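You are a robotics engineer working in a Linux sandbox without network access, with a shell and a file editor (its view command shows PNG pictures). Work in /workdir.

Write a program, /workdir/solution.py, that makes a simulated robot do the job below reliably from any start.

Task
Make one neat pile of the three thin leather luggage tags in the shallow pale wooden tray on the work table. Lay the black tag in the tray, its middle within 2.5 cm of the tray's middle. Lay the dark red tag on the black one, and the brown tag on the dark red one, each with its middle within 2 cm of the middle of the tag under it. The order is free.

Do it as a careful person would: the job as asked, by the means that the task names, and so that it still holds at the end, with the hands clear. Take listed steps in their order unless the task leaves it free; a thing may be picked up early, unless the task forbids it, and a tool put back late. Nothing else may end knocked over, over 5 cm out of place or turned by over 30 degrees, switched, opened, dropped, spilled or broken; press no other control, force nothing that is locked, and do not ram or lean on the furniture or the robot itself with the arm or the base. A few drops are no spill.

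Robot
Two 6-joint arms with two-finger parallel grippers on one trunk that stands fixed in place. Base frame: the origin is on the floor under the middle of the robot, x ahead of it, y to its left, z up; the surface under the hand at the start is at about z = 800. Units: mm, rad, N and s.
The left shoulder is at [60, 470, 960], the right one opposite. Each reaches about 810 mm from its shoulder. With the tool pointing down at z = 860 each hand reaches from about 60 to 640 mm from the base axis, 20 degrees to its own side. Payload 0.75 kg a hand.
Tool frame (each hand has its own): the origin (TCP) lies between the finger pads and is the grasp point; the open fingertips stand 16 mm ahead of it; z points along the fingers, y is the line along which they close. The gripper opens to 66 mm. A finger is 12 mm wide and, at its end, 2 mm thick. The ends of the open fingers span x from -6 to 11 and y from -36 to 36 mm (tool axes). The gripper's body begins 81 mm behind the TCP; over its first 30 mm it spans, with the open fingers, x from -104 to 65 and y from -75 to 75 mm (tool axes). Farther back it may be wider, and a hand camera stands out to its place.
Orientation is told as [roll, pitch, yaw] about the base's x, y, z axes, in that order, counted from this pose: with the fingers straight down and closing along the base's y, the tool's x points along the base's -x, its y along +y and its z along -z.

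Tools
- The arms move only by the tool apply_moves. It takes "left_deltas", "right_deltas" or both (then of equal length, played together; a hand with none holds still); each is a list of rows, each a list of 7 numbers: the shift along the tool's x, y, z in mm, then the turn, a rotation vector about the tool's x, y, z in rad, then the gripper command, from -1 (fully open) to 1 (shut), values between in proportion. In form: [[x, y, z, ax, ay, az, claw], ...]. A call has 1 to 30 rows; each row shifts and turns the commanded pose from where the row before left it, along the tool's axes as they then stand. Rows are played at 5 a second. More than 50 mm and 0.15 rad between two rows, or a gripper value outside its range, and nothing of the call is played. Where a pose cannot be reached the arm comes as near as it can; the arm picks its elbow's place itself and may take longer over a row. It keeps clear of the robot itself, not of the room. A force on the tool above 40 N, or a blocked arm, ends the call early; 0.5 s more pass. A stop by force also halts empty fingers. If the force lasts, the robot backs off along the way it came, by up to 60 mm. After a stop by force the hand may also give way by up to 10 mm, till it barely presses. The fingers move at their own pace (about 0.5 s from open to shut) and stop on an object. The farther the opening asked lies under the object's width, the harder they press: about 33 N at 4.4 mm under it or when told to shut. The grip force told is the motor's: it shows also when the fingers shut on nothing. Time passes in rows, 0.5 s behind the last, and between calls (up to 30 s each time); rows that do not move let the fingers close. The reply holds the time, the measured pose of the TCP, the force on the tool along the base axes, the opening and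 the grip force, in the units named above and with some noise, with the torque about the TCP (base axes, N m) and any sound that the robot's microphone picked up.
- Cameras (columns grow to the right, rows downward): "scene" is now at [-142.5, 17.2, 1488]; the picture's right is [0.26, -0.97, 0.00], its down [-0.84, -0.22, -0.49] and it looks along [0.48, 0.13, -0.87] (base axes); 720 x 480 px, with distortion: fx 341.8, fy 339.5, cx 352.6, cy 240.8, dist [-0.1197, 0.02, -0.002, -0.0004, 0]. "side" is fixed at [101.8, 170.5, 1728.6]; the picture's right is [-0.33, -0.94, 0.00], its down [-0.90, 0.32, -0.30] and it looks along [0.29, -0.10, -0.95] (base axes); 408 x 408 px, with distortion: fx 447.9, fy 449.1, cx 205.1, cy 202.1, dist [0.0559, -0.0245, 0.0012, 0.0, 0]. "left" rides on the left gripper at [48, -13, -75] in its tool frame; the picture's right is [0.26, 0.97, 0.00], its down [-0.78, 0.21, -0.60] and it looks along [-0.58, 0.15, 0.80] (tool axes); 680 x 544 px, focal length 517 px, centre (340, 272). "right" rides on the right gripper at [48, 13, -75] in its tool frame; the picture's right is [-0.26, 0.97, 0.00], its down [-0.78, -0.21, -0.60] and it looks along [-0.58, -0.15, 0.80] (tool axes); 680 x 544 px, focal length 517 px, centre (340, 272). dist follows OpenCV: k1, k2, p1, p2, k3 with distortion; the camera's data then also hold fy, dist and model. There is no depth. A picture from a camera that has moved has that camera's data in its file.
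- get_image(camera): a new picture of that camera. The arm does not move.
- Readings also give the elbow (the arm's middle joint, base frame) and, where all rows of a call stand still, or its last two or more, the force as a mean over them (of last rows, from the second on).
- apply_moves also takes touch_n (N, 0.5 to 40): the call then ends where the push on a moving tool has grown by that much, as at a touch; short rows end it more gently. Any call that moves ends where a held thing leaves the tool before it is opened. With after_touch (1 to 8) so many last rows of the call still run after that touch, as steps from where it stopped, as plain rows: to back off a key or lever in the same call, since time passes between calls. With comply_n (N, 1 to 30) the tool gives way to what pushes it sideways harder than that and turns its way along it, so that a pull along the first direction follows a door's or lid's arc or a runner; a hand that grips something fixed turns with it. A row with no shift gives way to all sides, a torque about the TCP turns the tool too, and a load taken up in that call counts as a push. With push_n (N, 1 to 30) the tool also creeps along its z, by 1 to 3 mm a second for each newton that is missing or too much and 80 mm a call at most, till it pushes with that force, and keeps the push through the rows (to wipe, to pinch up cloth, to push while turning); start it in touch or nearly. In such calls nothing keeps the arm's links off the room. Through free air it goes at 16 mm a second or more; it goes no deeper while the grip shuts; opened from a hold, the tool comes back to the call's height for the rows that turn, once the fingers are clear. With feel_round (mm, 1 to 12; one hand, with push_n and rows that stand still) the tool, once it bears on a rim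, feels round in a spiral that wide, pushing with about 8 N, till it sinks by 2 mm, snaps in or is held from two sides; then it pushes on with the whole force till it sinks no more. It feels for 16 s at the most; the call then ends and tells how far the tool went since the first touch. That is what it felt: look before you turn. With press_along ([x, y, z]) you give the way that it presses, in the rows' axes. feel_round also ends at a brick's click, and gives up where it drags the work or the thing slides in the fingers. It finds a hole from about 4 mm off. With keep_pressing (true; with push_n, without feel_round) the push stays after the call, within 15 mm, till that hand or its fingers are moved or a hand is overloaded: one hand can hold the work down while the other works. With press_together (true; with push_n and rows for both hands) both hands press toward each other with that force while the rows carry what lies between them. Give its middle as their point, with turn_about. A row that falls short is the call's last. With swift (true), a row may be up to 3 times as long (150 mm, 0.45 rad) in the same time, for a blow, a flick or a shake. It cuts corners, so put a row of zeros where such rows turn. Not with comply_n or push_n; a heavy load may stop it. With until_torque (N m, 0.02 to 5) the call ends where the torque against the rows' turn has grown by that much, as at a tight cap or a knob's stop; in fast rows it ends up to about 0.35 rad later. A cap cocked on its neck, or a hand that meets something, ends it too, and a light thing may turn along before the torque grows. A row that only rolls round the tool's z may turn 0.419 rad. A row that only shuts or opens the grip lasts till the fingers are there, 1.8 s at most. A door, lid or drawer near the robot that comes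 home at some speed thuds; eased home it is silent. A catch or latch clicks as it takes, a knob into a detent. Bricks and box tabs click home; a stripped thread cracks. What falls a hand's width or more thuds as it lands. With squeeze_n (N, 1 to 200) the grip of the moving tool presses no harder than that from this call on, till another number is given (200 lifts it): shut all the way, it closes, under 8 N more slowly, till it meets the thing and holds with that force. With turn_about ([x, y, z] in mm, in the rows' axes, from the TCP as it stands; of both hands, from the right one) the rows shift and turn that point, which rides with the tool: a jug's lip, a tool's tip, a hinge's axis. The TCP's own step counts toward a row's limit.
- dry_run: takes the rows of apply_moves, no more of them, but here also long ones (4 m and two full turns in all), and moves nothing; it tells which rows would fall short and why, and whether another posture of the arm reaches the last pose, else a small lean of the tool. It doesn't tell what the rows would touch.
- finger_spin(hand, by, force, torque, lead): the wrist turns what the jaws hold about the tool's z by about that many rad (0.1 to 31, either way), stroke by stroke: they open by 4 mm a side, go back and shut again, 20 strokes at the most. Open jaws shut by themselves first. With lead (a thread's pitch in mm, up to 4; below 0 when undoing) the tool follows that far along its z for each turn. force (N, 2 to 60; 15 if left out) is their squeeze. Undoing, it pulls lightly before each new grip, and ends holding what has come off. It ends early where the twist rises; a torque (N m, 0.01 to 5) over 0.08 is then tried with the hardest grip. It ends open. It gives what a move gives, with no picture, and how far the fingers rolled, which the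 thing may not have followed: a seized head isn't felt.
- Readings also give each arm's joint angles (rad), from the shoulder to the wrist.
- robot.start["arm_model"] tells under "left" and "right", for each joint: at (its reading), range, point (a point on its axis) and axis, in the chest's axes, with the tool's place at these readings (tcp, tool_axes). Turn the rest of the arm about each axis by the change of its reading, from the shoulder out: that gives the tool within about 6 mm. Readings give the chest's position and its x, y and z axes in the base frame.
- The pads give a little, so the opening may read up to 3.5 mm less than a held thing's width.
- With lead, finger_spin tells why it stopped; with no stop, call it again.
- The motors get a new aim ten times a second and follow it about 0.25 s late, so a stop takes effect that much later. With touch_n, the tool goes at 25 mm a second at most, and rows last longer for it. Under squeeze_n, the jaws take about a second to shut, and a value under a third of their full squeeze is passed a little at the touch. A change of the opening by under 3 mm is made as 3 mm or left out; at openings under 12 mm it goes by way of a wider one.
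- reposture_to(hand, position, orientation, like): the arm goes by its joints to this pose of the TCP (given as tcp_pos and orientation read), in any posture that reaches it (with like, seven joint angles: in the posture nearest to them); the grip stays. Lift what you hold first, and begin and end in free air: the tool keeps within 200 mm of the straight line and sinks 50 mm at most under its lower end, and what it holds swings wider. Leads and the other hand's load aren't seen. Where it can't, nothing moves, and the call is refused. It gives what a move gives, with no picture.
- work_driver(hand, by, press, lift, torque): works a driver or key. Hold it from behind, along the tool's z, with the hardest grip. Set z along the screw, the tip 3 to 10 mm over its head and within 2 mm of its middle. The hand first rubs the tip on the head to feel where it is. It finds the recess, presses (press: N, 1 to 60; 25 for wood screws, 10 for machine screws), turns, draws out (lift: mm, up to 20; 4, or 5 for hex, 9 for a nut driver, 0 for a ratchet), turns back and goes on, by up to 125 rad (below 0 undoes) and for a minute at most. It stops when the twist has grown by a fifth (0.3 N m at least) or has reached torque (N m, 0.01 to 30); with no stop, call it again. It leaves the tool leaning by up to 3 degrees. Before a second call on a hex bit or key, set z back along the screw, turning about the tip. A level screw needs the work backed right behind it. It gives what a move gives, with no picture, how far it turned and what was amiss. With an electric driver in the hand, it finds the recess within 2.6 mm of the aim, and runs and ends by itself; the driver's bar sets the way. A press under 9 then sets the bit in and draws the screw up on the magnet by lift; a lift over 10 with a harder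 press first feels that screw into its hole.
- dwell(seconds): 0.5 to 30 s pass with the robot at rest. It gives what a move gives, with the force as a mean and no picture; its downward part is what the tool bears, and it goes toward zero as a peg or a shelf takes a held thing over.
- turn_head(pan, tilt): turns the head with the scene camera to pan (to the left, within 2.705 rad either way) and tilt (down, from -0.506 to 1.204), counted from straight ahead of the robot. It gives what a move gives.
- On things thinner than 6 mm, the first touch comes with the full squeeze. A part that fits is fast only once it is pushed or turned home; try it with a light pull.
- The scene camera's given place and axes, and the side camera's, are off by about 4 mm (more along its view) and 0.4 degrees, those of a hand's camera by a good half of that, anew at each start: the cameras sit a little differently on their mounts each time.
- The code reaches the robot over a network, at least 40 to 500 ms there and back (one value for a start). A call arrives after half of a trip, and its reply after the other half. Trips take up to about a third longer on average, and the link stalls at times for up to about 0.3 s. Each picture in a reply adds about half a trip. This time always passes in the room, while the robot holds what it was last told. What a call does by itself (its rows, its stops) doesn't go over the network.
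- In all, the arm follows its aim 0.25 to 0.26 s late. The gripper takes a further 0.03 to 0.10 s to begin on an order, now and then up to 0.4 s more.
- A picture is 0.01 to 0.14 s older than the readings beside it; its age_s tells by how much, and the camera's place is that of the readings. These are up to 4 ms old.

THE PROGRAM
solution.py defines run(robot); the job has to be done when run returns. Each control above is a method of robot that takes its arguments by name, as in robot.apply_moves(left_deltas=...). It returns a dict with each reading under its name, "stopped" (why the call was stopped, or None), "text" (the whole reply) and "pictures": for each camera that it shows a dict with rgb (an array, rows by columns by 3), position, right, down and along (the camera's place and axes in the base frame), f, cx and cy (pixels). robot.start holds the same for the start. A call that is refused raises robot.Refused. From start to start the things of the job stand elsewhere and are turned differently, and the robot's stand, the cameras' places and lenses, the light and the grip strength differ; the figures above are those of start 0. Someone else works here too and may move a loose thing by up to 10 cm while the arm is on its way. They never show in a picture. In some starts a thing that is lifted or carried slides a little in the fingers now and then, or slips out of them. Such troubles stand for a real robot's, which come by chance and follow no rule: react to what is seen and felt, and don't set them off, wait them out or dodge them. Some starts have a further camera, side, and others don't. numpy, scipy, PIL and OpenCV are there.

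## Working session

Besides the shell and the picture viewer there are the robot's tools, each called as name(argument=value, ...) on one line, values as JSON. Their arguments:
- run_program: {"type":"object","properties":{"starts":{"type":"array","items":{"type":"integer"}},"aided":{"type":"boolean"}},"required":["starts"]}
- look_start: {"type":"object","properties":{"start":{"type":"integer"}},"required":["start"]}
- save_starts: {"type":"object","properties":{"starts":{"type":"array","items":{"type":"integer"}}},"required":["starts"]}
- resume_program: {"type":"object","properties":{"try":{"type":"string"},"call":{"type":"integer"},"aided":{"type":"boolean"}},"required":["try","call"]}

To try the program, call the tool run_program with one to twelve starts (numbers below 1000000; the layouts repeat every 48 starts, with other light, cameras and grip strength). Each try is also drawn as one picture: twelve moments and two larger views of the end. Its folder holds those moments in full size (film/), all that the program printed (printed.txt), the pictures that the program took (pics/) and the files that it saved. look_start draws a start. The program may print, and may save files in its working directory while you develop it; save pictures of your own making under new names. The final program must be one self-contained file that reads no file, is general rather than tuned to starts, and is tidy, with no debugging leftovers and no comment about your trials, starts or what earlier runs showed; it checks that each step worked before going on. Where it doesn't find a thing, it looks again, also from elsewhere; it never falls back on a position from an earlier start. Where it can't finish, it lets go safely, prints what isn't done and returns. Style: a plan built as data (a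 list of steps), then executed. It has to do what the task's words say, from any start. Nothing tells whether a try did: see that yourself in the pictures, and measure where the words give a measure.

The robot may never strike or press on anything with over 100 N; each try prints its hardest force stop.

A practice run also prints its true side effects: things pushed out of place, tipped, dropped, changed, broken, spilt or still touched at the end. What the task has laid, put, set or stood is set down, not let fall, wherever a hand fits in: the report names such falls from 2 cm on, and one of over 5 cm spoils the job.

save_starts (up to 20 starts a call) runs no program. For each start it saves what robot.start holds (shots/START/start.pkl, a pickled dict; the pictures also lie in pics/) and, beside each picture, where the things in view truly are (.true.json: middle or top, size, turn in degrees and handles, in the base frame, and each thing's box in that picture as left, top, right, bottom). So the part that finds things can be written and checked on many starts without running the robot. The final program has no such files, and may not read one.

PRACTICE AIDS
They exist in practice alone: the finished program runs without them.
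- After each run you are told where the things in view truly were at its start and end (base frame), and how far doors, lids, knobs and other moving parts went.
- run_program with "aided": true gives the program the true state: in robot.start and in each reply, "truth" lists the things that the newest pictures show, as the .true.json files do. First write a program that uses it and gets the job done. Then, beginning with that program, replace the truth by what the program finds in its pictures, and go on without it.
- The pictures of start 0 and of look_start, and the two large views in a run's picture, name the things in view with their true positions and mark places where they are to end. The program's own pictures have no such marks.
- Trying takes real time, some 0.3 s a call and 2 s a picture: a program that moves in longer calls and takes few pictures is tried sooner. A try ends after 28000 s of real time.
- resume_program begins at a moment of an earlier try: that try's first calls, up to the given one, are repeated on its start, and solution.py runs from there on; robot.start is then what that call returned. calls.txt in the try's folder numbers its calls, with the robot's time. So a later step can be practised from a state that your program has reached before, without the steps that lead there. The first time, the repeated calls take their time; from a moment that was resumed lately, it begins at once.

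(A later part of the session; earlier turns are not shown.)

resume_program(try="030_start961", call=152, aided=true)

```text
start 961: the program ran to its end; ended at 237 s after 1 calls; force stops 0; side effects: leather tag is still touched; picture: runs/033_start961/film.png
truly, at the start (base frame, mm): leather luggage tag middle [411.0, 203.0, 802.0], turned 180.0 degrees; leather tag tray middle [547.0, 67.0, 806.0], turned 97.0 degrees; leather luggage tag middle [461.0, -118.0, 802.0], turned 180.0 degrees; leather luggage tag middle [286.0, 356.0, 802.0], turned 180.0 degrees; work table right drawer middle [472.0, -125.0, 694.0], slid to 0.0 (shut 0.0, open 323.0); wool ball middle [630.0, -239.0, 839.0], turned -150.0 degrees; rechargeable battery middle [650.0, 270.0, 817.0], turned -92.0 degrees; rechargeable battery middle [650.0, 350.0, 817.0], turned -96.0 degrees; work table middle drawer middle [472.0, 450.0, 694.0], slid to 0.0 (shut 0.0, open 323.0); rechargeable battery middle [650.0, 443.0, 817.0], turned -88.0 degrees; battery tray middle [680.0, 310.0, 808.0], turned -90.0 degrees; battery tester test button middle [695.0, 88.0, 830.0], slid to -0.0 (shut 0.0, open 3.0); spare battery dish middle [680.0, 443.0, 808.0], turned -90.0 degrees; thimble middle [660.0, 515.0, 815.0], turned -90.0 degrees; rechargeable battery middle [710.0, 443.0, 817.0], turned -84.0 degrees; battery tester middle [710.0, 120.0, 822.0], turned -84.0 degrees
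truly, at the end (base frame, mm): leather luggage tag middle [545.0, 70.0, 807.0], turned 28.0 degrees; leather tag tray middle [547.0, 67.0, 806.0], turned 97.0 degrees; leather luggage tag middle [544.0, 70.0, 812.0], turned 28.0 degrees; leather luggage tag middle [371.0, 260.0, 828.0], turned 129.0 degrees; work table middle drawer middle [472.0, 450.0, 694.0], slid to 0.0 (shut 0.0, open 323.0); rechargeable battery middle [650.0, 270.0, 817.0], turned -92.0 degrees; rechargeable battery middle [650.0, 350.0, 817.0], turned -96.0 degrees; battery tray middle [680.0, 310.0, 808.0], turned -90.0 degrees; rechargeable battery middle [650.0, 443.0, 817.0], turned -88.0 degrees; spare battery dish middle [680.0, 443.0, 808.0], turned -90.0 degrees; wool ball middle [630.0, -239.0, 839.0], turned -150.0 degrees; battery tester test button middle [695.0, 88.0, 830.0], slid to -0.0 (shut 0.0, open 3.0); battery tester middle [710.0, 120.0, 822.0], turned -84.0 degrees; battery tester bay contact spring middle [735.0, 147.0, 838.0], slid to -0.0 (shut 0.0, open 3.0); rechargeable battery middle [710.0, 443.0, 817.0], turned -84.0 degrees; thimble middle [660.0, 515.0, 815.0], turned -90.0 degrees
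truly, parts that move: work table right drawer slides from 0 (shut) to 323 (open) mm: 0 at the start, 0 to 0 on the way, 0 at the end; work table middle drawer slides from 0 (shut) to 323 (open) mm: 0 at the start, 0 to 0 on the way, 0 at the end; battery tester test button slides from 0 (shut) to 3 (open) mm: -0 at the start, -0 to -0 on the way, -0 at the end; battery tester bay contact spring slides from 0 (shut) to 3 (open) mm: -0 at the start, -0 to -0 on the way, -0 at the end
{'t': 236.6, 'left_tcp_pos': [373.1, 266.3, 844.3], 'left_orientation': [0.045, -0.34, 0.66], 'left_finger_gap': 43.2, 'left_wrist_force': [-8.6, 8.9, 3.3]}
{'name': 'leather luggage tag', 'centre': [545.0, 70.0, 807.0], 'size': [44.0, 84.0, 5.0], 'yaw': 28.0, 'tilt': 0, 'foot_top_z': [804.0, 809.0]}
{'name': 'leather tag tray', 'centre': [547.0, 67.0, 806.0], 'size': [200.0, 130.0, 12.0], 'yaw': 97.0, 'tilt': 0, 'foot_top_z': [800.0, 812.0]}
{'name': 'leather luggage tag', 'centre': [544.0, 70.0, 812.0], 'size': [44.0, 84.0, 5.0], 'yaw': 28.0, 'tilt': 0, 'foot_top_z': [809.0, 814.0]}
{'name': 'leather luggage tag', 'centre': [371.0, 260.0, 828.0], 'size': [44.0, 84.0, 5.0], 'yaw': 129.0, 'tilt': 1, 'foot_top_z': [825.0, 831.0]}
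```

resume_program(try="030_start961", call=154, aided=true)

```text
start 961: the program ran to its end; ended at 243 s after 1 calls; force stops 0; side effects: leather tag is still touched; picture: runs/034_start961/film.png
truly, at the start (base frame, mm): leather luggage tag middle [411.0, 203.0, 802.0], turned 180.0 degrees; leather tag tray middle [547.0, 67.0, 806.0], turned 97.0 degrees; leather luggage tag middle [461.0, -118.0, 802.0], turned 180.0 degrees; leather luggage tag middle [286.0, 356.0, 802.0], turned 180.0 degrees; work table right drawer middle [472.0, -125.0, 694.0], slid to 0.0 (shut 0.0, open 323.0); wool ball middle [630.0, -239.0, 839.0], turned -150.0 degrees; rechargeable battery middle [650.0, 270.0, 817.0], turned -92.0 degrees; rechargeable battery middle [650.0, 350.0, 817.0], turned -96.0 degrees; work table middle drawer middle [472.0, 450.0, 694.0], slid to 0.0 (shut 0.0, open 323.0); rechargeable battery middle [650.0, 443.0, 817.0], turned -88.0 degrees; battery tray middle [680.0, 310.0, 808.0], turned -90.0 degrees; battery tester test button middle [695.0, 88.0, 830.0], slid to -0.0 (shut 0.0, open 3.0); spare battery dish middle [680.0, 443.0, 808.0], turned -90.0 degrees; thimble middle [660.0, 515.0, 815.0], turned -90.0 degrees; rechargeable battery middle [710.0, 443.0, 817.0], turned -84.0 degrees; battery tester middle [710.0, 120.0, 822.0], turned -84.0 degrees
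truly, at the end (base frame, mm): leather luggage tag middle [545.0, 70.0, 807.0], turned 28.0 degrees; leather tag tray middle [547.0, 67.0, 806.0], turned 97.0 degrees; leather luggage tag middle [544.0, 70.0, 812.0], turned 28.0 degrees; leather luggage tag middle [458.0, 166.0, 825.0], turned 78.0 degrees; rechargeable battery middle [650.0, 270.0, 817.0], turned -92.0 degrees; battery tester test button middle [695.0, 88.0, 830.0], slid to -0.0 (shut 0.0, open 3.0); battery tester middle [710.0, 120.0, 822.0], turned -84.0 degrees; rechargeable battery middle [650.0, 350.0, 817.0], turned -96.0 degrees; battery tray middle [680.0, 310.0, 808.0], turned -90.0 degrees; battery tester bay contact spring middle [735.0, 147.0, 838.0], slid to -0.0 (shut 0.0, open 3.0); work table middle drawer middle [472.0, 450.0, 694.0], slid to 0.0 (shut 0.0, open 323.0); work table right drawer middle [472.0, -125.0, 694.0], slid to 0.0 (shut 0.0, open 323.0); spare battery dish middle [680.0, 443.0, 808.0], turned -90.0 degrees; wool ball middle [630.0, -239.0, 839.0], turned -150.0 degrees; rechargeable battery middle [710.0, 443.0, 817.0], turned -84.0 degrees; camping lantern switch middle [875.0, 303.0, 827.0], slid to 0.0 (shut 0.0, open 24.0)
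truly, parts that move: work table right drawer slides from 0 (shut) to 323 (open) mm: 0 at the start, 0 to 0 on the way, 0 at the end; work table middle drawer slides from 0 (shut) to 323 (open) mm: 0 at the start, 0 to 0 on the way, 0 at the end; battery tester test button slides from 0 (shut) to 3 (open) mm: -0 at the start, -0 to -0 on the way, -0 at the end; battery tester bay contact spring slides from 0 (shut) to 3 (open) mm: -0 at the start, -0 to -0 on the way, -0 at the end; camping lantern switch slides from 0 (shut) to 24 (open) mm: 0 at the start, 0 to 0 on the way, 0 at the end
{'t': 242.1, 'left_tcp_pos': [459.7, 172.1, 842.8], 'left_orientation': [0.03, -0.307, -0.222], 'left_finger_gap': 42.9, 'left_wrist_force': [-11.8, 9.5, 3.0]}
{'name': 'leather luggage tag', 'centre': [545.0, 70.0, 807.0], 'size': [44.0, 84.0, 5.0], 'yaw': 28.0, 'tilt': 0, 'foot_top_z': [804.0, 809.0]}
{'name': 'leather tag tray', 'centre': [547.0, 67.0, 806.0], 'size': [200.0, 130.0, 12.0], 'yaw': 97.0, 'tilt': 0, 'foot_top_z': [800.0, 812.0]}
{'name': 'leather luggage tag', 'centre': [544.0, 70.0, 812.0], 'size': [44.0, 84.0, 5.0], 'yaw': 28.0, 'tilt': 0, 'foot_top_z': [809.0, 814.0]}
{'name': 'leather luggage tag', 'centre': [458.0, 166.0, 825.0], 'size': [44.0, 84.0, 5.0], 'yaw': 78.0, 'tilt': 8, 'foot_top_z': [816.0, 833.0]}
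```

resume_program(try="030_start961", call=156, aided=true)

```text
start 961: the program ran to its end; ended at 248 s after 1 calls; force stops 0; side effects: leather tag is still touched; picture: runs/035_start961/film.png
truly, at the start (base frame, mm): leather luggage tag middle [411.0, 203.0, 802.0], turned 180.0 degrees; leather tag tray middle [547.0, 67.0, 806.0], turned 97.0 degrees; leather luggage tag middle [461.0, -118.0, 802.0], turned 180.0 degrees; leather luggage tag middle [286.0, 356.0, 802.0], turned 180.0 degrees; work table right drawer middle [472.0, -125.0, 694.0], slid to 0.0 (shut 0.0, open 323.0); wool ball middle [630.0, -239.0, 839.0], turned -150.0 degrees; rechargeable battery middle [650.0, 270.0, 817.0], turned -92.0 degrees; rechargeable battery middle [650.0, 350.0, 817.0], turned -96.0 degrees; work table middle drawer middle [472.0, 450.0, 694.0], slid to 0.0 (shut 0.0, open 323.0); rechargeable battery middle [650.0, 443.0, 817.0], turned -88.0 degrees; battery tray middle [680.0, 310.0, 808.0], turned -90.0 degrees; battery tester test button middle [695.0, 88.0, 830.0], slid to -0.0 (shut 0.0, open 3.0); spare battery dish middle [680.0, 443.0, 808.0], turned -90.0 degrees; thimble middle [660.0, 515.0, 815.0], turned -90.0 degrees; rechargeable battery middle [710.0, 443.0, 817.0], turned -84.0 degrees; battery tester middle [710.0, 120.0, 822.0], turned -84.0 degrees
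truly, at the end (base frame, mm): leather luggage tag middle [545.0, 70.0, 807.0], turned 28.0 degrees; leather tag tray middle [547.0, 67.0, 806.0], turned 97.0 degrees; leather luggage tag middle [544.0, 70.0, 812.0], turned 28.0 degrees; leather luggage tag middle [543.0, 71.0, 825.0], turned 28.0 degrees; battery tester test button middle [695.0, 88.0, 830.0], slid to -0.0 (shut 0.0, open 3.0); battery tester middle [710.0, 120.0, 822.0], turned -84.0 degrees; battery tester bay contact spring middle [735.0, 147.0, 838.0], slid to -0.0 (shut 0.0, open 3.0); rechargeable battery middle [650.0, 270.0, 817.0], turned -92.0 degrees; work table right drawer middle [472.0, -125.0, 694.0], slid to 0.0 (shut 0.0, open 323.0); battery tray middle [680.0, 310.0, 808.0], turned -90.0 degrees; rechargeable battery middle [650.0, 350.0, 817.0], turned -96.0 degrees; wool ball middle [630.0, -239.0, 839.0], turned -150.0 degrees; battery charger front bay contact spring middle [910.0, 174.0, 844.0], slid to -0.0 (shut 0.0, open 3.0); battery charger middle [928.0, 150.0, 825.0], turned -90.0 degrees; eyelet press middle [885.0, -100.0, 845.0], turned -90.0 degrees; spare battery dish middle [680.0, 443.0, 808.0], turned -90.0 degrees
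truly, parts that move: work table right drawer slides from 0 (shut) to 323 (open) mm: 0 at the start, 0 to 0 on the way, 0 at the end; work table middle drawer slides from 0 (shut) to 323 (open) mm: 0 at the start, 0 to 0 on the way, 0 at the end; battery tester test button slides from 0 (shut) to 3 (open) mm: -0 at the start, -0 to -0 on the way, -0 at the end; battery tester bay contact spring slides from 0 (shut) to 3 (open) mm: -0 at the start, -0 to -0 on the way, -0 at the end; battery charger front bay contact spring slides from 0 (shut) to 3 (open) mm: -0 at the start, -0 to -0 on the way, -0 at the end
{'t': 247.7, 'left_tcp_pos': [543.9, 76.4, 843.3], 'left_orientation': [-0.012, -0.311, -1.103], 'left_finger_gap': 42.9, 'left_wrist_force': [-11.0, 8.2, 2.3]}
{'name': 'leather luggage tag', 'centre': [545.0, 70.0, 807.0], 'size': [44.0, 84.0, 5.0], 'yaw': 28.0, 'tilt': 0, 'foot_top_z': [804.0, 809.0]}
{'name': 'leather tag tray', 'centre': [547.0, 67.0, 806.0], 'size': [200.0, 130.0, 12.0], 'yaw': 97.0, 'tilt': 0, 'foot_top_z': [800.0, 812.0]}
{'name': 'leather luggage tag', 'centre': [544.0, 70.0, 812.0], 'size': [44.0, 84.0, 5.0], 'yaw': 28.0, 'tilt': 0, 'foot_top_z': [809.0, 814.0]}
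{'name': 'leather luggage tag', 'centre': [543.0, 71.0, 825.0], 'size': [44.0, 84.0, 5.0], 'yaw': 28.0, 'tilt': 9, 'foot_top_z': [816.0, 835.0]}
```

```bash
cd /workdir && cp final_v3.py solution.py && md5sum solution.py
```

```text
9bd3a3d116354b8e4d218279b15d24a9  solution.py
```

```bash
cd /workdir && cat src/z_dev.py; cat drop.py; ls runs | sed 's/_start.*//' | uniq -c | tail -20; ls runs | tail -45 | tr '\n' ' '; f=$(ls -d runs/029_* | head -1); head -120 $f/printed.txt | cut -c1-220
```

```text
# ---- development logging only
import time as _time
np.set_printoptions(suppress=True, precision=1, linewidth=200)
def _p(T):
    if T is None: return 'None'
    e = Rotation.from_matrix(T[:3, :3]).as_euler('ZYX', degrees=True)
    return f"{T[:3,3]} ypr{e}"
def _d(d): return f"{d[:3]} {d[3:]/DEG}"
def _wrap(cls, name, after=None, before=None):
    f = getattr(cls, name)
    def g(self, *a, **k):
        if before: before(self, *a, **k)
        r = f(self, *a, **k)
        if after: after(self, r, *a, **k)
        return r
    setattr(cls, name, g)
_n = [0]
_log = open('log.txt', 'w')
def _pr(*a): print(f"[{_n[0]}]", *a, file=_log, flush=True)
def _call(self, r, control, **k):
    _n[0] += 1
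    if r.get('stopped'): _pr('STOPPED', r['stopped'])
    for l in r['text'].splitlines():
        if any(w in l for w in ('sound', 'short', 'heard', 'microphone')): _pr('TEXT', l)
    if 'truth' in r:
        now = [f"{t['name'][-4:]}{[int(x) for x in t['centre']]} {t['yaw']:.0f} t{t['tilt']}" for t in r['truth'] if 'tag' in t['name']]
        new = [x for x in now if x not in _last]
        if new: _pr('           truth', *new)
        _last[:] = now
_last = []
_wrap(Link, 'call', _call)
_wrap(Arm, 'go', lambda s, r, *g, **k: _pr('      go', s.hand[0], s.pose()[:3, 3], 'err', _d(difference(g[-1], s.pose())), 'F', s.link.reading[s.hand + '_wrist_force'], 'gap', s.link.reading[s.hand + '_finger_gap'], 't', s.link.reading['t']))
_wrap(Arm, 'open_to', lambda s, r, o: _pr('   open_to', o, 'gap', s.link.reading[s.hand + '_finger_gap'], s.link.reading[s.hand + '_gripper_force'], s.pose()[:3, 3]))
_wrap(Arm, 'shut', lambda s, r: _pr('   shut gap', s.gap(), s.pose()[:3, 3]))
_wrap(Arm, 'touch_down', lambda s, r, l, n=3: _pr('   touched', r, s.pose()[:3, 3], 'lowest', round(l, 1)))
_wrap(Arm, 'play', lambda s, r, p, **k: k.get('rest') == 0 and _pr('       sink', s.pose()[:3, 3], 'F', s.link.reading[s.hand + '_wrist_force'], 'tq', round(s.link.reading[s.hand + '_wrist_force'][2] * np.linalg.norm(s.stretch(s.pose())[:2]) / 1000, 1)))
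_wrap(Job, 'hand_for', lambda s, r, arm, g, gr: _pr('   hand_for', _p(g), '->', r[:3, 3]))
_wrap(HandEye, 'calibrate', lambda s, r: _pr('   calibrate', s.hand, r, s.mount and s.mount[0]))
_wrap(Job, 'sight_tag', lambda s, r, arm, e, w: _pr('   sight', _p(r), '' if r is None else 'hand in tag ' + _p(np.linalg.inv(r) @ arm.pose() @ POINTING_DOWN)))
def _hb(s, arm): s._h = s.held
_wrap(Job, 'check_hold', lambda s, r, arm: _pr('   hold', 'UNSEEN' if s._h is s.held else '', _p(np.linalg.inv(s.held) @ POINTING_DOWN)), _hb)
_wrap(Job, 'survey', lambda s, r: _pr(' survey tray', _p(s.tray), ' | '.join(c[:3] + ('' if c in s.seen else '?') + _p(t) for c, t in s.tags.items()), len(s.pile)))
_wrap(TableMap, 'rim_likeness', lambda s, r, *a: _pr('   likeness', round(r, 2)))
_wrap(Arm, 'note_offset', lambda s, r, a, b: _pr('   offset', s.hand, _d(difference(a, b))))
_wrap(TableMap, 'overhang', lambda s, r, t, c: _pr('   overhang', round(r, 1), _p(t)))
_wrap(TableMap, 'best_rim', lambda s, r, m, rad, *a: rad > 200 and _pr('   rim score', round(float(r[0]), 4), _p(r[1])))
def _st(x): return f"{x.action} {x.colour} " + (f"{x.grip.hand} end{x.grip.end:.0f} lean{x.grip.lean/DEG:.0f} short{x.grip.short} " if x.grip else '') + (_p(x.goal) if x.goal is not None else '')
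_wrap(Job, 'plan', lambda s, r: _pr('PLAN', '; '.join(_st(x) for x in r if x.action.startswith('lay'))))
for _a in ('slide', 'pick', 'lay_aside', 'lay_on_pile', 'check_pile'):
    _wrap(Job, _a, before=lambda s, x: _pr('STEP', _st(x)))
def _si(self, *a):
    Exception.__init__(self, *a); _pr('SETBACK', *a)
Setback.__init__ = _si

_most = [0]
def _lag(self, reply):
    d = np.linalg.norm(difference(self.pose(), self.command)[:3])
    if d > _most[0] + 1: _most[0] = d; _pr('MOSTLAG', round(d, 1))
_wrap(Arm, 'hindrance', before=_lag)
_wrap(Arm, 'in_reach', lambda s, r, p: r is not p and _pr('CLAMP', round(apart(r, p), 1)))


# ---- practice only: let tags fall on purpose near the tray, to exercise the recovery
_lay = Job.lay_on_pile
def _dropping(self, step):
    if not hasattr(self, '_rng'):
        self._rng = np.random.default_rng(int(abs(self.tray[0, 3] * 131 + self.tray[1, 3] * 17)) + SEED)
        self._left = {c: int(self._rng.random() < 0.75) for c in PILE}
    if not self._left[step.colour]:
        return _lay(self, step)
    self._left[step.colour] -= 1
    arm = self.arms[step.grip.hand]
    hand = self.hand_for(arm, self.pile_goal(step), step.grip)
    change = difference(hand, arm.pose())
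    short = self._rng.uniform(10, 115)
    self.carry(arm, changed(hand, change * min(1, short / np.linalg.norm(change[:2]))))
    arm.open_to(PICK_OPENING)
    raise Setback(f"PRACTICE DROP of {step.colour}, {short:.0f} mm short")
Job.lay_on_pile = _dropping
      4 016
     12 017
     12 018
      4 019
      1 020
      1 021
      1 022
      1 023
      1 024
      6 025
      1 026
     12 027
      1 028
      9 029
     12 030
      1 031
      1 032
      1 033
      1 034
      1 035
025_start44 025_start80 025_start87 025_start92 025_start94 026_start44 027_start480 027_start485 027_start490 027_start495 027_start499 027_start503 027_start507 027_start511 027_start515 027_start519 027_start524 027_start526 028_start44 029_start495 029_start499 029_start578 029_start587 029_start589 029_start601 029_start613 029_start626 029_start635 030_start1000 030_start1004 030_start961 030_start963 030_start964 030_start966 030_start968 030_start972 030_start974 030_start976 030_start977 030_start989 031_start961 032_start961 033_start961 034_start961 035_start961 Setback: stopped in row 6 (right hand): the held thing left the tool; the commanded pose is now the measured one.
Setback: the hand camera does not see the black tag where it was.
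Setback: stopped in row 6 (left hand): the held thing left the tool; the commanded pose is now the measured one.
The three tags are piled in the tray.
```

```bash
cd /workdir && sed -n 66,192p final_v3.py; sed -n 451,524p final_v3.py; sed -n 760,1005p final_v3.py
```

```text
class Setback(Exception):
    """A step did not do what it should."""


# ------------------------------------------------------------------ geometry

def frame(place=(0, 0, 0), turn=(0, 0, 0)):
    pose = np.eye(4)
    pose[:3, :3] = cv2.Rodrigues(np.array(turn, float))[0]
    pose[:3, 3] = place
    return pose


def flat(xy, z, yaw):
    return frame((xy[0], xy[1], z), (0, 0, yaw))


def yaw_of(pose):
    return np.arctan2(pose[1, 0], pose[0, 0])


def wrap(angle):
    return (angle + np.pi) % (2 * np.pi) - np.pi


def transform(pose, points):
    return np.asarray(points) @ pose[:3, :3].T + pose[:3, 3]


def at_height(points, z):
    points = np.asarray(points, float)
    return np.concatenate([points, np.full(points.shape[:-1] + (1,), z)], axis=-1)


def difference(a, b):
    """The shift and the turn, along the outer axes, that lead from pose a to pose b."""
    turn = Rotation.from_matrix(b[:3, :3] @ a[:3, :3].T).as_rotvec()
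    return np.r_[b[:3, 3] - a[:3, 3], turn]


def changed(pose, change):
    result = frame(turn=change[3:]) @ pose
    result[:3, 3] = pose[:3, 3] + change[:3]
    return result


def apart(a, b):
    return np.linalg.norm(a[:2, 3] - b[:2, 3])


def grid(xs, ys):
    return np.stack(np.meshgrid(xs, ys, indexing="ij"), axis=-1).astype(float)


def outside(pose, half, points):
    """How far points lie outside a rectangle, seen from above; below zero inside it."""
    c, s = np.cos(yaw_of(pose)), np.sin(yaw_of(pose))
    over = np.abs((np.asarray(points)[..., :2] - pose[:2, 3]) @ [[c, -s], [s, c]]) - half
    return np.linalg.norm(np.maximum(over, 0), axis=-1) + np.minimum(over.max(axis=-1), 0)


def lifted(pose, height):
    return frame((0, 0, height)) @ pose


def at_level(pose, z):
    return lifted(pose, z - pose[2, 3])


def backed(hand, distance):
    """A hand's pose drawn back level, against the way it faces."""
    ahead = np.cross(hand[:3, 1], (0, 0, 1))
    return frame(-distance * ahead / np.linalg.norm(ahead)) @ hand


def holding(tag, grip):
    """The pose of the hand that has this grip on the tag."""
    return (tag @ frame(turn=(0, 0, grip.end)) @ frame((-grip.short, 0, 0), (0, -grip.lean, 0))
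            @ POINTING_DOWN)


def between(start, goal, stride, turn):
    """Poses along the straight way from start to goal, the goal included."""
    change = difference(start, goal)
    count = int(max(np.linalg.norm(change[:3]) / stride, np.linalg.norm(change[3:]) / turn)) + 1
    return [changed(start, change * (k + 1) / count) for k in range(count)]


def border(tag):
    corners = at_height(TAG_OUTLINE, 0)
    return transform(tag, np.linspace(corners, np.roll(corners, 1, axis=0), 12).reshape(-1, 3))


def overlap(tag, other, margin=1.0):
    return outside(other, TAG_HALF, border(tag)).min() < margin


def in_tray(tag, tray):
    return outside(tray, TRAY_HALF, border(tag)).max() < 0


def on_wood(tag):
    """Whether a tag lies flat on the table or on the tray's floor."""
    return border(tag)[:, 2].max() < TABLE_Z + TRAY_FLOOR + 0.5


def ground(tray, tags, points):
    """The height, at each point, of the table, the tray or the uppermost of these tags."""
    out = outside(tray, TRAY_HALF, points)
    heights = TABLE_Z + np.select([out > 0, out > -TRAY_WALL], [0, TRAY_RIM], TRAY_FLOOR)
    for tag in tags:
        top = tag[2, 3] + TAG_THICK - (points[..., :2] - tag[:2, 3]) @ tag[:2, 2] / tag[2, 2]
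        heights = np.where(outside(tag, TAG_HALF, points) < 0, np.maximum(heights, top), heights)
    return heights


def resting(tag, tray, tags):
    """The tag at the height and tilt at which the table, the tray and these tags bear it."""
    level = flat(tag[:2, 3], 0, yaw_of(tag))
    spots = grid(np.linspace(-40, 38, 27), np.linspace(-20, 20, 15)).reshape(-1, 2)
    heights = ground(tray, tags, transform(level, at_height(spots, 0)))
    rise, tilt, z = linprog([0, 0, 1], -at_height(spots, 1), -heights, bounds=(None, None)).x
    return level @ frame((0, 0, z), np.arctan([tilt, -rise, 0]))


# ------------------------------------------------------------------ pictures
class HandEye:
    """A hand camera; all that it tells is in the frame of its tool."""

    def __init__(self, link, hand):
        self.link, self.hand = link, hand
        self.mount = self.last_view = None

    def view(self):
        view = View(self.link.call("get_image", camera=self.hand)["pictures"][self.hand])
        to_tool = np.linalg.inv(self.link.pose(self.hand))
        view.place, view.axes = transform(to_tool, view.place), to_tool[:3, :3] @ view.axes
        if self.mount:
            view.place, view.axes = self.mount
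        self.last_view = view
        return view

    def cuts_off(self, tag):
        """Whether a tag's label reaches the picture's upper edge."""
        return self.last_view.pixels(transform(tag, LABEL))[:, 1].min() < 8

    def calibrate(self):
        """Find where the camera truly sits, from the outlines of the wide open fingertips."""
        if self.mount:
            return True
        view = self.view()
        grey = view.rgb[..., 0].astype(float)
        smooth = np.log(cv2.GaussianBlur(grey, (0, 0), 1.5) + 20)
        shifts = grid(np.arange(-50, 51, 2), np.arange(-50, 51, 2)).reshape(-1, 1, 2)
        model, seen = [], []
        for side in (-1, 1):
            outline = FINGER_OUTLINE * (1, side, 1)
            chain = view.pixels(outline)
            contrast = 0
            for start, end in zip(chain, chain[1:]):
                normal = 3 * side * (end - start)[::-1] * (-1, 1) / np.linalg.norm(end - start)
                probes = np.linspace(start, end, 10)[1:-1] + shifts
                light, dark = (map_coordinates(smooth, (probes + way * normal).T[::-1], order=1)
                               for way in (1, -1))
                contrast = contrast + (light - dark).mean(axis=0)
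            chain = chain + shifts[contrast.argmax()]
            lines, bends = zip(*(edge_line(grey, *ends, reach=7) for ends in zip(chain, chain[1:])))
            if max(bends) > 1.0:
                return False
            model += [outline[1], outline[2]]
            seen += [crossing(*lines[:2]), crossing(*lines[1:])]
        fit = least_squares(lambda error: (view.pixels(model - error) - seen).ravel(), np.zeros(3))
        if np.abs(fit.fun).max() < 4 and np.abs(fit.x).max() < 12:
            self.mount = view.place + fit.x, view.axes
        return bool(self.mount)


def tag_in_view(view, expected, within=40.0, turned=25 * DEG):
    """The pose of the tag that lies about where it is expected, from its label; else None."""
    def moved(change):
        return expected @ frame(LABEL_MIDDLE + change[:3], change[3:]) @ frame(-LABEL_MIDDLE)

    def misfit(change, corners):
        return np.r_[(view.pixels(transform(moved(change), LABEL)) - corners).ravel(), change[3:5]]

    shape = view.pixels(transform(expected, LABEL))
    shape -= shape.mean(axis=0)
    best = within, None
    for corners in quadrangles(view.rgb):
        orders = [np.roll(way, k, axis=0) for way in (corners, corners[::-1]) for k in range(4)]
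        ordered = max(orders, key=lambda order: (order * shape).sum())
        fit = least_squares(misfit, np.zeros(6), args=(ordered,), max_nfev=60,
                            x_scale=[1, 1, 1, 0.004, 0.004, 0.01])
        shift, turn = np.linalg.norm(fit.x.reshape(2, 3), axis=1)
        if np.abs(fit.fun[:8]).max() < 0.6 and turn < turned and shift < best[0]:
            best = shift, moved(fit.x)
    return best[1]


# ------------------------------------------------------------------ the arms
    """The colours of the tags that bear this one; tags are listed from the bottom up."""
    borne = [colour]
    for name in reversed(list(takewhile(colour.__ne__, tags))):
        if any(overlap(tags[name], tags[other], -1) for other in borne):
            borne.append(name)
    return borne[1:]


class Planner:
    """Makes the list of steps that leads from a surveyed table to the finished pile."""

    CELL = 8
    RELAY_COST = 3.0
    CRAMPED_COST = 2.5

    def __init__(self, arms, table, tray, tags, pile, failed_grips):
        self.arms, self.tray, self.tags = arms, tray, tags
        self.pile, self.failed_grips = pile, failed_grips
        self.places, bare = table.bare(self.CELL)
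        from_tray = outside(tray, TRAY_HALF, self.places)
        from_tags = [outside(tag, TAG_HALF, self.places) for tag in tags.values()]
        foreign = ~bare & (np.min([from_tray] + from_tags, axis=0) > 16)
        from_edge = np.cumsum(bare, axis=0) * self.CELL
        self.things = self.places[foreign & (from_edge > 60)]
        self.off_limits = self.places[foreign | (from_edge <= 60)]
        self.table_top = ~foreign & (from_edge > self.CELL) & (from_tray > 0)
        self.rated = {}

    def steps(self, piling_hand, may_slide):
        wanted = PILE[len(self.pile):]
        if wanted and wanted[0] not in self.tags:
            raise Setback(f"the {wanted[0]} tag is not to be seen")
        loose = [colour for colour in reversed(self.tags) if colour in wanted]
        on_site = [colour for colour in loose if self.on_site(self.tags[colour])]
        if self.pile and not on_site and apart(self.tags[PILE[0]], self.tray) > CENTRED:
            return self.slide(self.pile[-1], self.tray[:2, 3] - self.tags[PILE[0]][:2, 3])
        for colour in loose:
            in_the_way = colour in on_site or wanted[0] in beneath(self.tags, colour)
            if (in_the_way or colour == wanted[0]) and self.cramped(colour):
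                if may_slide or not self.grips(colour, self.tags[colour], self.tags):
                    if (shift := self.loosening(colour)) is not None:
                        return self.slide(colour, shift)
            if in_the_way and (self.pile or colour != wanted[0]):
                return self.relay(colour)
        return self.piling(list(takewhile(self.tags.__contains__, wanted)), piling_hand)

    def on_site(self, tag):
        """Whether a loose tag lies on the pile or where the pile is to be."""
        return (outside(self.tray, 0, border(tag)).min() < 48
                or any(overlap(tag, self.tags[colour], 10) for colour in self.pile))

    def piling(self, wanted, piling_hand):
        """The steps that pile as many of the wanted tags as can be planned for now."""
        for count in range(len(wanted), 0, -1):
            for hand, goal in self.pile_poses(wanted[:count], piling_hand):
                with suppress(Setback):
                    return self.piling_by(hand, wanted[:count], goal)
        if wanted:
            raise Setback(f"no hand can bring the {wanted[0]} tag to the tray's middle")
        return []

    def piling_by(self, hand, wanted, goal):
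        steps = []
        for count, colour in enumerate(wanted):
            if steps and self.cramped(colour):
                break
            _, grip = self.best_grip(colour, self.tags[colour], hand, goal)
            if grip is None:
                steps += self.relay(colour, hand, goal, gone=wanted[:count + 1])
                _, grip = self.best_grip(colour, steps[-1].goal, hand, goal)
            steps += [Step("pick", colour, grip), Step("lay on pile", colour, grip, goal),
                      Step("check pile", colour)]
        return steps

    # -------------------------------------------------------------- grips

    def can_reach(self, tag, grip):
        arm = self.arms[grip.hand]
        hand = holding(arm.as_read(tag), grip)
        way = [arm.home, viewpoint(hand, grip, 75), hand, lifted(hand, CARRY_HEIGHT)]
        body = transform(holding(tag, grip), BODY_CORNERS)
        return body[:, 2].min() > TABLE_Z + TRAY_RIM + 6 and arm.reaches(way)

    def can_carry(self, tag, grip, goal):
        arm = self.arms[grip.hand]
        start, end = holding(arm.as_read(tag), grip), holding(arm.as_read(goal), grip)
        return arm.reaches([lifted(start, CARRY_HEIGHT), lifted(end, CARRY_HEIGHT), end])

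    def posture_cost(self, tag, grip):
        """What speaks against a hand's pose: its lean, strain, and things under its body."""
        arm = self.arms[grip.hand]
        length = 70 + 160 * np.sin(grip.lean)
        body = tag @ frame(turn=(0, 0, grip.end)) @ frame((-grip.short - length / 2, 0, 0))
        clearance = outside(body, (length / 2, 75), self.things).min(initial=99)
        return (12 * (grip.lean - LEANS[0]) ** 2 + 0.1 * np.clip(25 - clearance, 0, 50)
                + 3 * arm.strain(holding(arm.as_read(tag), grip)) ** 2)

    def grips(self, colour, tag, tags):
        """The grips within reach, the best first, each after its cost and how cramped it is."""
        key = colour, tag.tobytes()
        if key not in self.rated:
            spots = grid(np.arange(-44, 45, 2), np.r_[-40:-21:2, 22:41:2])
            points = transform(tag, at_height(spots, 0))
            others = [other for name, other in tags.items() if name != colour]
            blocked = spots[ground(self.tray, others, points) > points[..., 2] + TAG_THICK / 2]
            rated = []
            for end, short in product((0, np.pi), (9, 2, 18, 27)):
                sweep = frame(turn=(0, 0, end)) @ frame((2.5 - short, 0, 0))
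                room = outside(sweep, (6.5, PICK_OPENING / 2 + 2), blocked).min(initial=99)
                cramp = 0.7 * max(6 - room, 0)
                for hand, lean in product(HANDS, LEANS):
                    grip = Grip(hand, end, lean, short)
                    failures = sum(np.mean([a == b for a, b in zip(grip, failed)]) ** 2
                                   for failed in self.failed_grips[colour])
                    if self.can_reach(tag, grip):
                        cost = self.posture_cost(tag, grip) + 0.15 * abs(short - 9) + 2 * failures
                        rated.append((cost + cramp, cramp, grip))
            least = min([cramp for _, cramp, _ in rated], default=0)
            limit = max(least + 0.5, self.CRAMPED_COST)
            self.rated[key] = sorted(entry for entry in rated if entry[1] <= limit)
        return self.rated[key]

    def best_grip(self, colour, tag, hand, goal):
        """The cost of taking a tag straight to the pile, and the grip; None if there is none."""
        for cost, _, grip in self.grips(colour, tag, self.tags):
            if grip.hand == hand and self.can_carry(tag, grip, goal):
                return cost + self.posture_cost(goal, grip) / 2, grip
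        return np.inf, None

    def pile_poses(self, wanted, piling_hand):
        """The hands that can do the piling, the better first, each with its pose for the pile."""
        if self.pile:
            top = self.tags[self.pile[-1]]
            goals = [(0, top), (8, top @ frame(turn=(0, 0, np.pi)))]
        else:
            goals = [(0.3 * abs(np.sin(turn)), self.tray @ frame((0, 0, TRAY_FLOOR), (0, 0, turn)))
                     for turn in np.arange(0, 360, 10) * DEG]
        options = {hand: [] for hand in HANDS}
        for hand, (cost, goal) in product(HANDS, goals):
            if self.pile and hand != piling_hand:
                cost += 10
            for easiest in self.laying_grips(hand, goal)[:1]:
                by_relay = (self.RELAY_COST + 1.5 * self.posture_cost(goal, easiest)
                            + 0.15 * (easiest.short - 9))
                direct = [self.best_grip(name, self.tags[name], hand, goal) for name in wanted]
                cost += sum(price if grip else by_relay for price, grip in direct)
                options[hand].append((cost, hand, goal))
        best = [min(found, key=itemgetter(0)) for found in options.values() if found]
        return [option[1:] for option in sorted(best, key=itemgetter(0))]

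    def laying_grips(self, hand, goal):
        """The few easiest grips with which a hand can lay a tag on the pile."""
        key = hand, goal.tobytes()
        if key not in self.rated:
            grips = (Grip(hand, end, lean, short)
                     for short, lean, end in product((9, 18, 27), LEANS, (0, np.pi)))
            feasible = (grip for grip in grips if self.can_carry(goal, grip, goal))
            self.rated[key] = list(islice(feasible, 3))
        return self.rated[key]

    # -------------------------------------------------------------- detours

    def relay(self, colour, hand=None, goal=None, gone=()):
        """Steps that lay a tag on a free spot, from which the hand can take it to the goal."""
        tag, free = self.tags[colour], self.table_top.copy()
        for name in set(self.tags) - set(gone):
            free &= outside(self.tags[name], TAG_HALF, self.places) > 4
        room = self.CELL * cv2.distanceTransform(free.astype(np.uint8), cv2.DIST_L2, 5)
        places, room = self.places[::3, ::3].reshape(-1, 2), room[::3, ::3].ravel()
        toward = (tag if goal is None else goal)[:2, 3]
        cost = (np.linalg.norm(places - tag[:2, 3], axis=1)
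                + 0.5 * np.linalg.norm(places - toward, axis=1) + 4 * np.maximum(85 - room, 0))
        rated, grips = self.grips(colour, tag, self.tags), []
        for name in HANDS:
            grips += [(price, grip) for price, _, grip in rated if grip.hand == name][:4]
        turns = np.arange(-150, 181, 30) * DEG
        spots = [(cost[k] + 60 * abs(turn) + 200 * price, k, turn, grip)
                 for k, turn, (price, grip) in product(np.flatnonzero(room > 60), turns, grips)]
        for _, k, turn, grip in sorted(spots):
            spot = flat(places[k], TABLE_Z, yaw_of(tag) + turn)
            if self.can_carry(tag, grip, spot) and (goal is None or self.serves(spot, hand, goal)):
                if goal is None or self.best_grip(colour, spot, hand, goal)[1]:
                    return [Step("pick", colour, grip), Step("lay aside", colour, grip, spot)]
        raise Setback(f"the {colour} tag is out of reach")

    def serves(self, spot, hand, goal):
        """Whether an easy grip takes a tag to the goal, even from a little off the spot."""
        near = [frame((x, y, 0)) @ spot for x, y in 15 * SQUARE]
        return any(all(self.can_reach(tag, grip) and self.can_carry(tag, grip, goal)
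                       for tag in near)
                   for grip in self.laying_grips(hand, goal))

    def cramp(self, colour, tag, tags):
        return min([cramp for _, cramp, _ in self.grips(colour, tag, tags)], default=np.inf)

    def cramped(self, colour):
        """Whether a tag can hardly be gripped where it lies."""
        return (self.cramp(colour, self.tags[colour], self.tags) > self.CRAMPED_COST
                or len(self.failed_grips[colour]) > 1)

    def loosening(self, colour):
        """The shift that gives the fingers room at a cramped tag; None if none helps."""
        now = self.cramp(colour, self.tags[colour], self.tags) + 2 * len(self.failed_grips[colour])
        best = now, None
        for distance, angle in product((10, 18, 28, 40, 60, 90), np.arange(0, 360, 30) * DEG):
            angle += yaw_of(self.tray)
            shift = distance * np.array([np.cos(angle), np.sin(angle)])
            stages = (self.slid(colour, shift * part) for part in (0.25, 0.5, 1))
            if 0.02 * distance < best[0] and all(stages):
                tags = self.slid(colour, shift)
                for price, cramp, _ in self.grips(colour, tags[colour], tags)[:1]:
                    cost = 0.02 * distance + cramp + 0.2 * price + 1.5 * (not on_wood(tags[colour]))
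                    best = min(best, (cost, shift), key=itemgetter(0))
        return best[1]

    def slid(self, colour, shift):
        """The tags after one has slid, taking those under it along; None if they are blocked."""
        tags = dict(self.tags)
        moving = beneath(tags, colour)[::-1] + [colour]
        for k, name in enumerate(moving):
            old = tags[name]
            others = [tag for other, tag in tags.items() if other not in moving[k:]]
            tags[name] = new = resting(frame((*shift, 0)) @ old, self.tray, others)
            margins = [outside(tag, 0, self.off_limits).min(initial=99) for tag in (old, new)]
            if new[2, 3] > old[2, 3] + 0.5 or margins[1] <= min(margins[0], 50):
                return None
        return tags

    def slide(self, colour, shift):
        tag = self.tags[colour]
        goal = frame((*shift, 0)) @ tag
        grips = [Grip(hand, end, lean, 0)
                 for hand, end, lean in product(HANDS, np.arange(0, 360, 30) * DEG, LEANS)]
        grips = [grip for grip in grips if self.can_reach(tag, grip) and self.can_reach(goal, grip)]
        if not grips:
            raise Setback(f"the {colour} tag is out of reach")

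        def cost(grip):
            stretch = np.linalg.norm(self.arms[grip.hand].stretch(holding(tag, grip)))
            failures = self.failed_grips[colour].count(grip)
            return self.posture_cost(tag, grip) + stretch / 200 + failures

        return [Step("slide", colour, min(grips, key=cost), goal)]


# ------------------------------------------------------------------ the job
```

```bash
cd /workdir && ls runs/*/log.txt | sed 's/_start.*//' | uniq -c | tail; cat > t36.py <<'E'
import glob,re,sys,numpy as np
num=r'-?\d+\.?\d*'
rows=[]
for f in sorted(sum([glob.glob(f'runs/{a}_*/log.txt') for a in sys.argv[1:]],[])):
    L=open(f).read().split('STEP ')
    for s in L:
        if not s.startswith('lay on pile'): continue
        ls=s.splitlines()
        z=[];err=[];touch=None;holds=[];off=None;seen_like=False;hf=None
        stage=0
        for l in ls:
            if 'SETBACK' in l: break
            if ' hold ' in l: stage=1; holds.append(l.split('ypr')[1])
            if ' go ' in l and stage==0:
                v=list(map(float,re.findall(num,l.split(' go ')[1]))); z.append(v[2]); err.append(v[5])
            if 'hand_for' in l: hf=list(map(float,re.findall(num,l.split('->')[1])))[2]; g=list(map(float,re.findall(num,l.split('hand_for')[1])))[2]
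            if 'touched' in l: touch=list(map(float,re.findall(num,l.split('touched')[1])))[2]
        if touch and z:
            rows.append((z[-1]-touch+g-800,min(err),err[-1]))
            print(f[5:-8],ls[0][12:48],'z',z[-1],'err',err[-1],'minerr',min(err),'touch',touch,'planned',hf,'-> tag above table %.1f'%(z[-1]-touch+g-800),holds)
r=np.array(rows);print(len(r));print(np.percentile(r,[0,5,25,50,75,95,100],axis=0))
E
python t36.py 025 027 029 | cut -c1-200
```

```text
      4 runs/012
      8 runs/015
      4 runs/016
      1 runs/020
      1 runs/023
      1 runs/024
      6 runs/025
      1 runs/026
      1 runs/028
      9 runs/029
025_start140 black left end0 lean20 short9 [466.6 z 834.2 err 0.4 minerr 0.4 touch 807.9 planned 807.0 -> tag above table 30.3 ['[ -0.  -20.1   0.3]']
025_start140 dark red left end0 lean20 short9 [46 z 836.7 err 1.5 minerr 1.5 touch 813.1 planned 813.2 -> tag above table 32.6 ['[ -0.1 -19.8   0.1]']
025_start140 brown left end3 lean20 short9 [466.6 z 833.3 err -1.7 minerr -1.7 touch 815.3 planned 818.8 -> tag above table 32.0 ['[-179.7  -20.3    0.1]']
025_start44 black left end0 lean20 short9 [462.7 z 837.1 err 2.8 minerr 2.3 touch 807.0 planned 807.3 -> tag above table 34.1 ['[ -0.  -19.9   0.3]']
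025_start44 dark red left end0 lean26 short9 [46 z 836.3 err 2.6 minerr 2.6 touch 812.7 planned 811.7 -> tag above table 32.6 ['[  0.2 -26.1   0.1]']
025_start44 brown left end0 lean20 short9 [462.7 z 832.9 err -1.8 minerr -1.8 touch 817.0 planned 817.7 -> tag above table 29.9 ['[  0.1 -19.9   0. ]']
025_start80 black right end3 lean20 short9 [ 572 z 833.7 err 1.9 minerr 1.9 touch 806.4 planned 805.5 -> tag above table 31.3 ['[-179.8  -19.9   -0.6]']
025_start80 dark red right end3 lean20 short9 [  z 831.8 err -1.0 minerr -1.0 touch 812.9 planned 812.5 -> tag above table 27.9 ['[179.9 -23.4   0.2]']
025_start80 brown right end3 lean20 short9 [ 572 z 835.2 err 2.0 minerr 2.0 touch 815.9 planned 817.0 -> tag above table 33.3 ['[179.9 -19.7   0.1]']
025_start87 black right end3 lean20 short9 [ 548 z 830.1 err -0.8 minerr -2.6 touch 803.8 planned 804.4 -> tag above table 30.3 ['[-179.2  -20.1   -0.1]']
025_start87 dark red right end3 lean20 short9 [  z 828.0 err -1.6 minerr -1.6 touch 808.8 planned 808.1 -> tag above table 28.2 ['[179.8 -19.8   0.1]']
025_start87 brown right end3 lean26 short9 [ 548 z 834.0 err 4.5 minerr 2.3 touch 813.5 planned 813.0 -> tag above table 34.5 ['[179.9 -25.4   0. ]']
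025_start92 black left end0 lean20 short9 [465.1 z 832.5 err -1.2 minerr -1.2 touch 807.9 planned 806.8 -> tag above table 28.6 ['[ -0.5 -19.6   0.4]']
025_start92 dark red left end0 lean20 short9 [46 z 838.2 err 3.3 minerr 2.2 touch 813.4 planned 813.1 -> tag above table 33.8 ['[  0.1 -20.1  -0. ]']
025_start92 brown left end3 lean20 short9 [465.1 z 834.5 err -0.6 minerr -2.1 touch 816.5 planned 820.7 -> tag above table 32.0 ['[-179.9  -23.8    0. ]']
025_start94 black right end3 lean20 short9 [ 506 z 832.9 err -1.7 minerr -1.7 touch 809.1 planned 808.0 -> tag above table 27.8 ['[-180.   -19.8   -0.3]']
025_start94 dark red right end3 lean20 short9 [  z 835.0 err -1.2 minerr -1.7 touch 813.3 planned 814.3 -> tag above table 30.7 ['[-180.   -20.4   -0.2]']
025_start94 brown right end3 lean26 short9 [ 506 z 839.0 err 2.8 minerr 0.6 touch 819.4 planned 819.1 -> tag above table 33.6 ['[179.9 -25.8  -0.5]']
029_start495 black right end3 lean42 short9 [602. z 828.0 err 0.3 minerr -0.9 touch 804.5 planned 802.4 -> tag above table 27.5 ['[-179.9  -45.6   -0.3]']
029_start495 dark red right end3 lean37 short9 [6 z 827.4 err -1.0 minerr -1.3 touch 808.1 planned 807.1 -> tag above table 28.3 ['[-179.9  -36.7   -0.4]']
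029_start495 brown right end3 lean37 short9 [597. z 828.6 err -0.0 minerr -0.0 touch 813.1 planned 812.5 -> tag above table 29.5 ['[-179.9  -40.8   -0.3]']
029_start499 black right end3 lean20 short9 [461. z 830.0 err -0.7 minerr -0.7 touch 806.4 planned 806.5 -> tag above table 27.6 ['[-179.9  -23.8   -0.3]']
029_start499 black right end3 lean20 short9 [461. z 830.8 err 0.5 minerr 0.5 touch 804.8 planned 804.4 -> tag above table 30.0 ['[179.9 -19.7   0.5]']
029_start499 dark red right end3 lean20 short9 [4 z 828.6 err -1.0 minerr -1.0 touch 811.5 planned 810.7 -> tag above table 26.1 ['[-179.9  -28.5   -0.4]']
029_start499 brown right end3 lean26 short9 [461. z 830.7 err 1.4 minerr 1.4 touch 815.1 planned 814.0 -> tag above table 29.6 ['[-180.   -28.2   -0.3]']
029_start578 black left end0 lean42 short9 [601.5 z 834.2 err -1.2 minerr -1.9 touch 808.8 planned 808.3 -> tag above table 29.4 ['[  0.5 -42.4  -0.1]']
029_start578 dark red left end0 lean42 short9 [60 z 833.4 err -2.2 minerr -2.2 touch 813.5 planned 813.3 -> tag above table 28.9 ['[  0.5 -41.4  -0.3]']
029_start578 brown left end0 lean42 short9 [602.  z 834.7 err -1.1 minerr -2.2 touch 818.2 planned 818.5 -> tag above table 30.5 ['[  0.3 -41.9  -0.3]']
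029_start587 black right end3 lean42 short9 [591. z 835.8 err -1.7 minerr -1.7 touch 809.7 planned 810.3 -> tag above table 30.1 ['[179.6 -41.8   0.2]']
029_start587 dark red right end3 lean42 short9 [5 z 834.5 err -2.8 minerr -2.8 touch 816.8 planned 816.5 -> tag above table 26.7 ['[179.8 -48.    0.2]']
029_start587 brown right end3 lean42 short9 [587. z 834.3 err -3.6 minerr -3.6 touch 819.6 planned 820.5 -> tag above table 28.7 ['[179.3 -41.3   0.1]']
029_start589 black right end3 lean46 short18 [626 z 832.5 err -0.6 minerr -0.6 touch 807.6 planned 805.4 -> tag above table 28.9 ['[179.7 -45.5   0. ]']
029_start589 dark red right end3 lean46 short18 [ z 832.3 err -2.9 minerr -2.9 touch 812.6 planned 812.7 -> tag above table 28.7 ['[179.1 -45.8   0. ]']
029_start589 brown right end3 lean42 short27 [626 z 837.7 err 3.2 minerr 3.2 touch 817.1 planned 816.9 -> tag above table 34.6 ['[179.4 -41.6  -0.5]']
029_start601 black left end0 lean37 short9 [579.2 z 832.0 err -2.0 minerr -2.0 touch 806.8 planned 807.0 -> tag above table 29.2 ['[ -0.1 -36.5  -0.2]']
029_start601 dark red left end0 lean37 short9 [57 z 830.4 err -2.8 minerr -2.8 touch 812.0 planned 811.3 -> tag above table 27.4 ['[ -0.1 -36.7  -0.2]']
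029_start601 brown left end0 lean37 short9 [579.2 z 832.4 err -1.2 minerr -2.0 touch 816.1 planned 815.9 -> tag above table 30.3 ['[  0.3 -37.4   1.1]']
029_start613 black right end3 lean37 short9 [590. z 838.8 err -1.9 minerr -1.9 touch 809.3 planned 813.7 -> tag above table 33.5 ['[-180.   -36.2    0.1]']
029_start613 dark red right end3 lean37 short9 [5 z 833.6 err -2.5 minerr -2.5 touch 814.2 planned 814.0 -> tag above table 28.4 ['[179.9 -36.8  -0.2]']
029_start613 brown right end3 lean37 short9 [590. z 835.5 err -1.2 minerr -1.2 touch 819.2 planned 819.6 -> tag above table 30.3 ['[179.6 -36.4  -0. ]']
029_start626 black left end0 lean46 short9 [609.  z 833.8 err -1.6 minerr -1.6 touch 809.0 planned 807.9 -> tag above table 28.8 ['[ -0.3 -46.1   0. ]']
029_start626 dark red left end0 lean46 short9 [60 z 842.6 err 6.0 minerr 1.3 touch 813.5 planned 814.2 -> tag above table 38.1 ['[  0.3 -45.8   0. ]']
029_start626 brown left end0 lean46 short9 [609.  z 834.1 err -2.4 minerr -2.4 touch 818.3 planned 819.0 -> tag above table 29.8 ['[  0.9 -46.1   0. ]']
029_start635 black right end3 lean46 short9 [601. z 833.1 err -3.9 minerr -3.9 touch 812.1 planned 812.4 -> tag above table 25.0 ['[-179.8  -53.4   -0.4]']
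029_start635 dark red right end3 lean46 short9 [6 z 835.6 err -2.2 minerr -2.3 touch 814.9 planned 815.4 -> tag above table 29.7 ['[-178.   -46.3   -0.9]']
029_start635 brown right end3 lean46 short9 [601. z 839.4 err 1.3 minerr 1.3 touch 823.2 planned 820.6 -> tag above table 30.2 ['[-179.8  -45.5   -0.2]']
46
[[25.    -3.9   -3.9  ]
 [26.875 -2.875 -2.875]
 [28.625 -2.075 -1.775]
 [29.85  -1.45  -1.05 ]
 [31.825  0.575  1.1  ]
 [34.4    2.3    3.275]
 [38.1    3.2    6.   ]]
```

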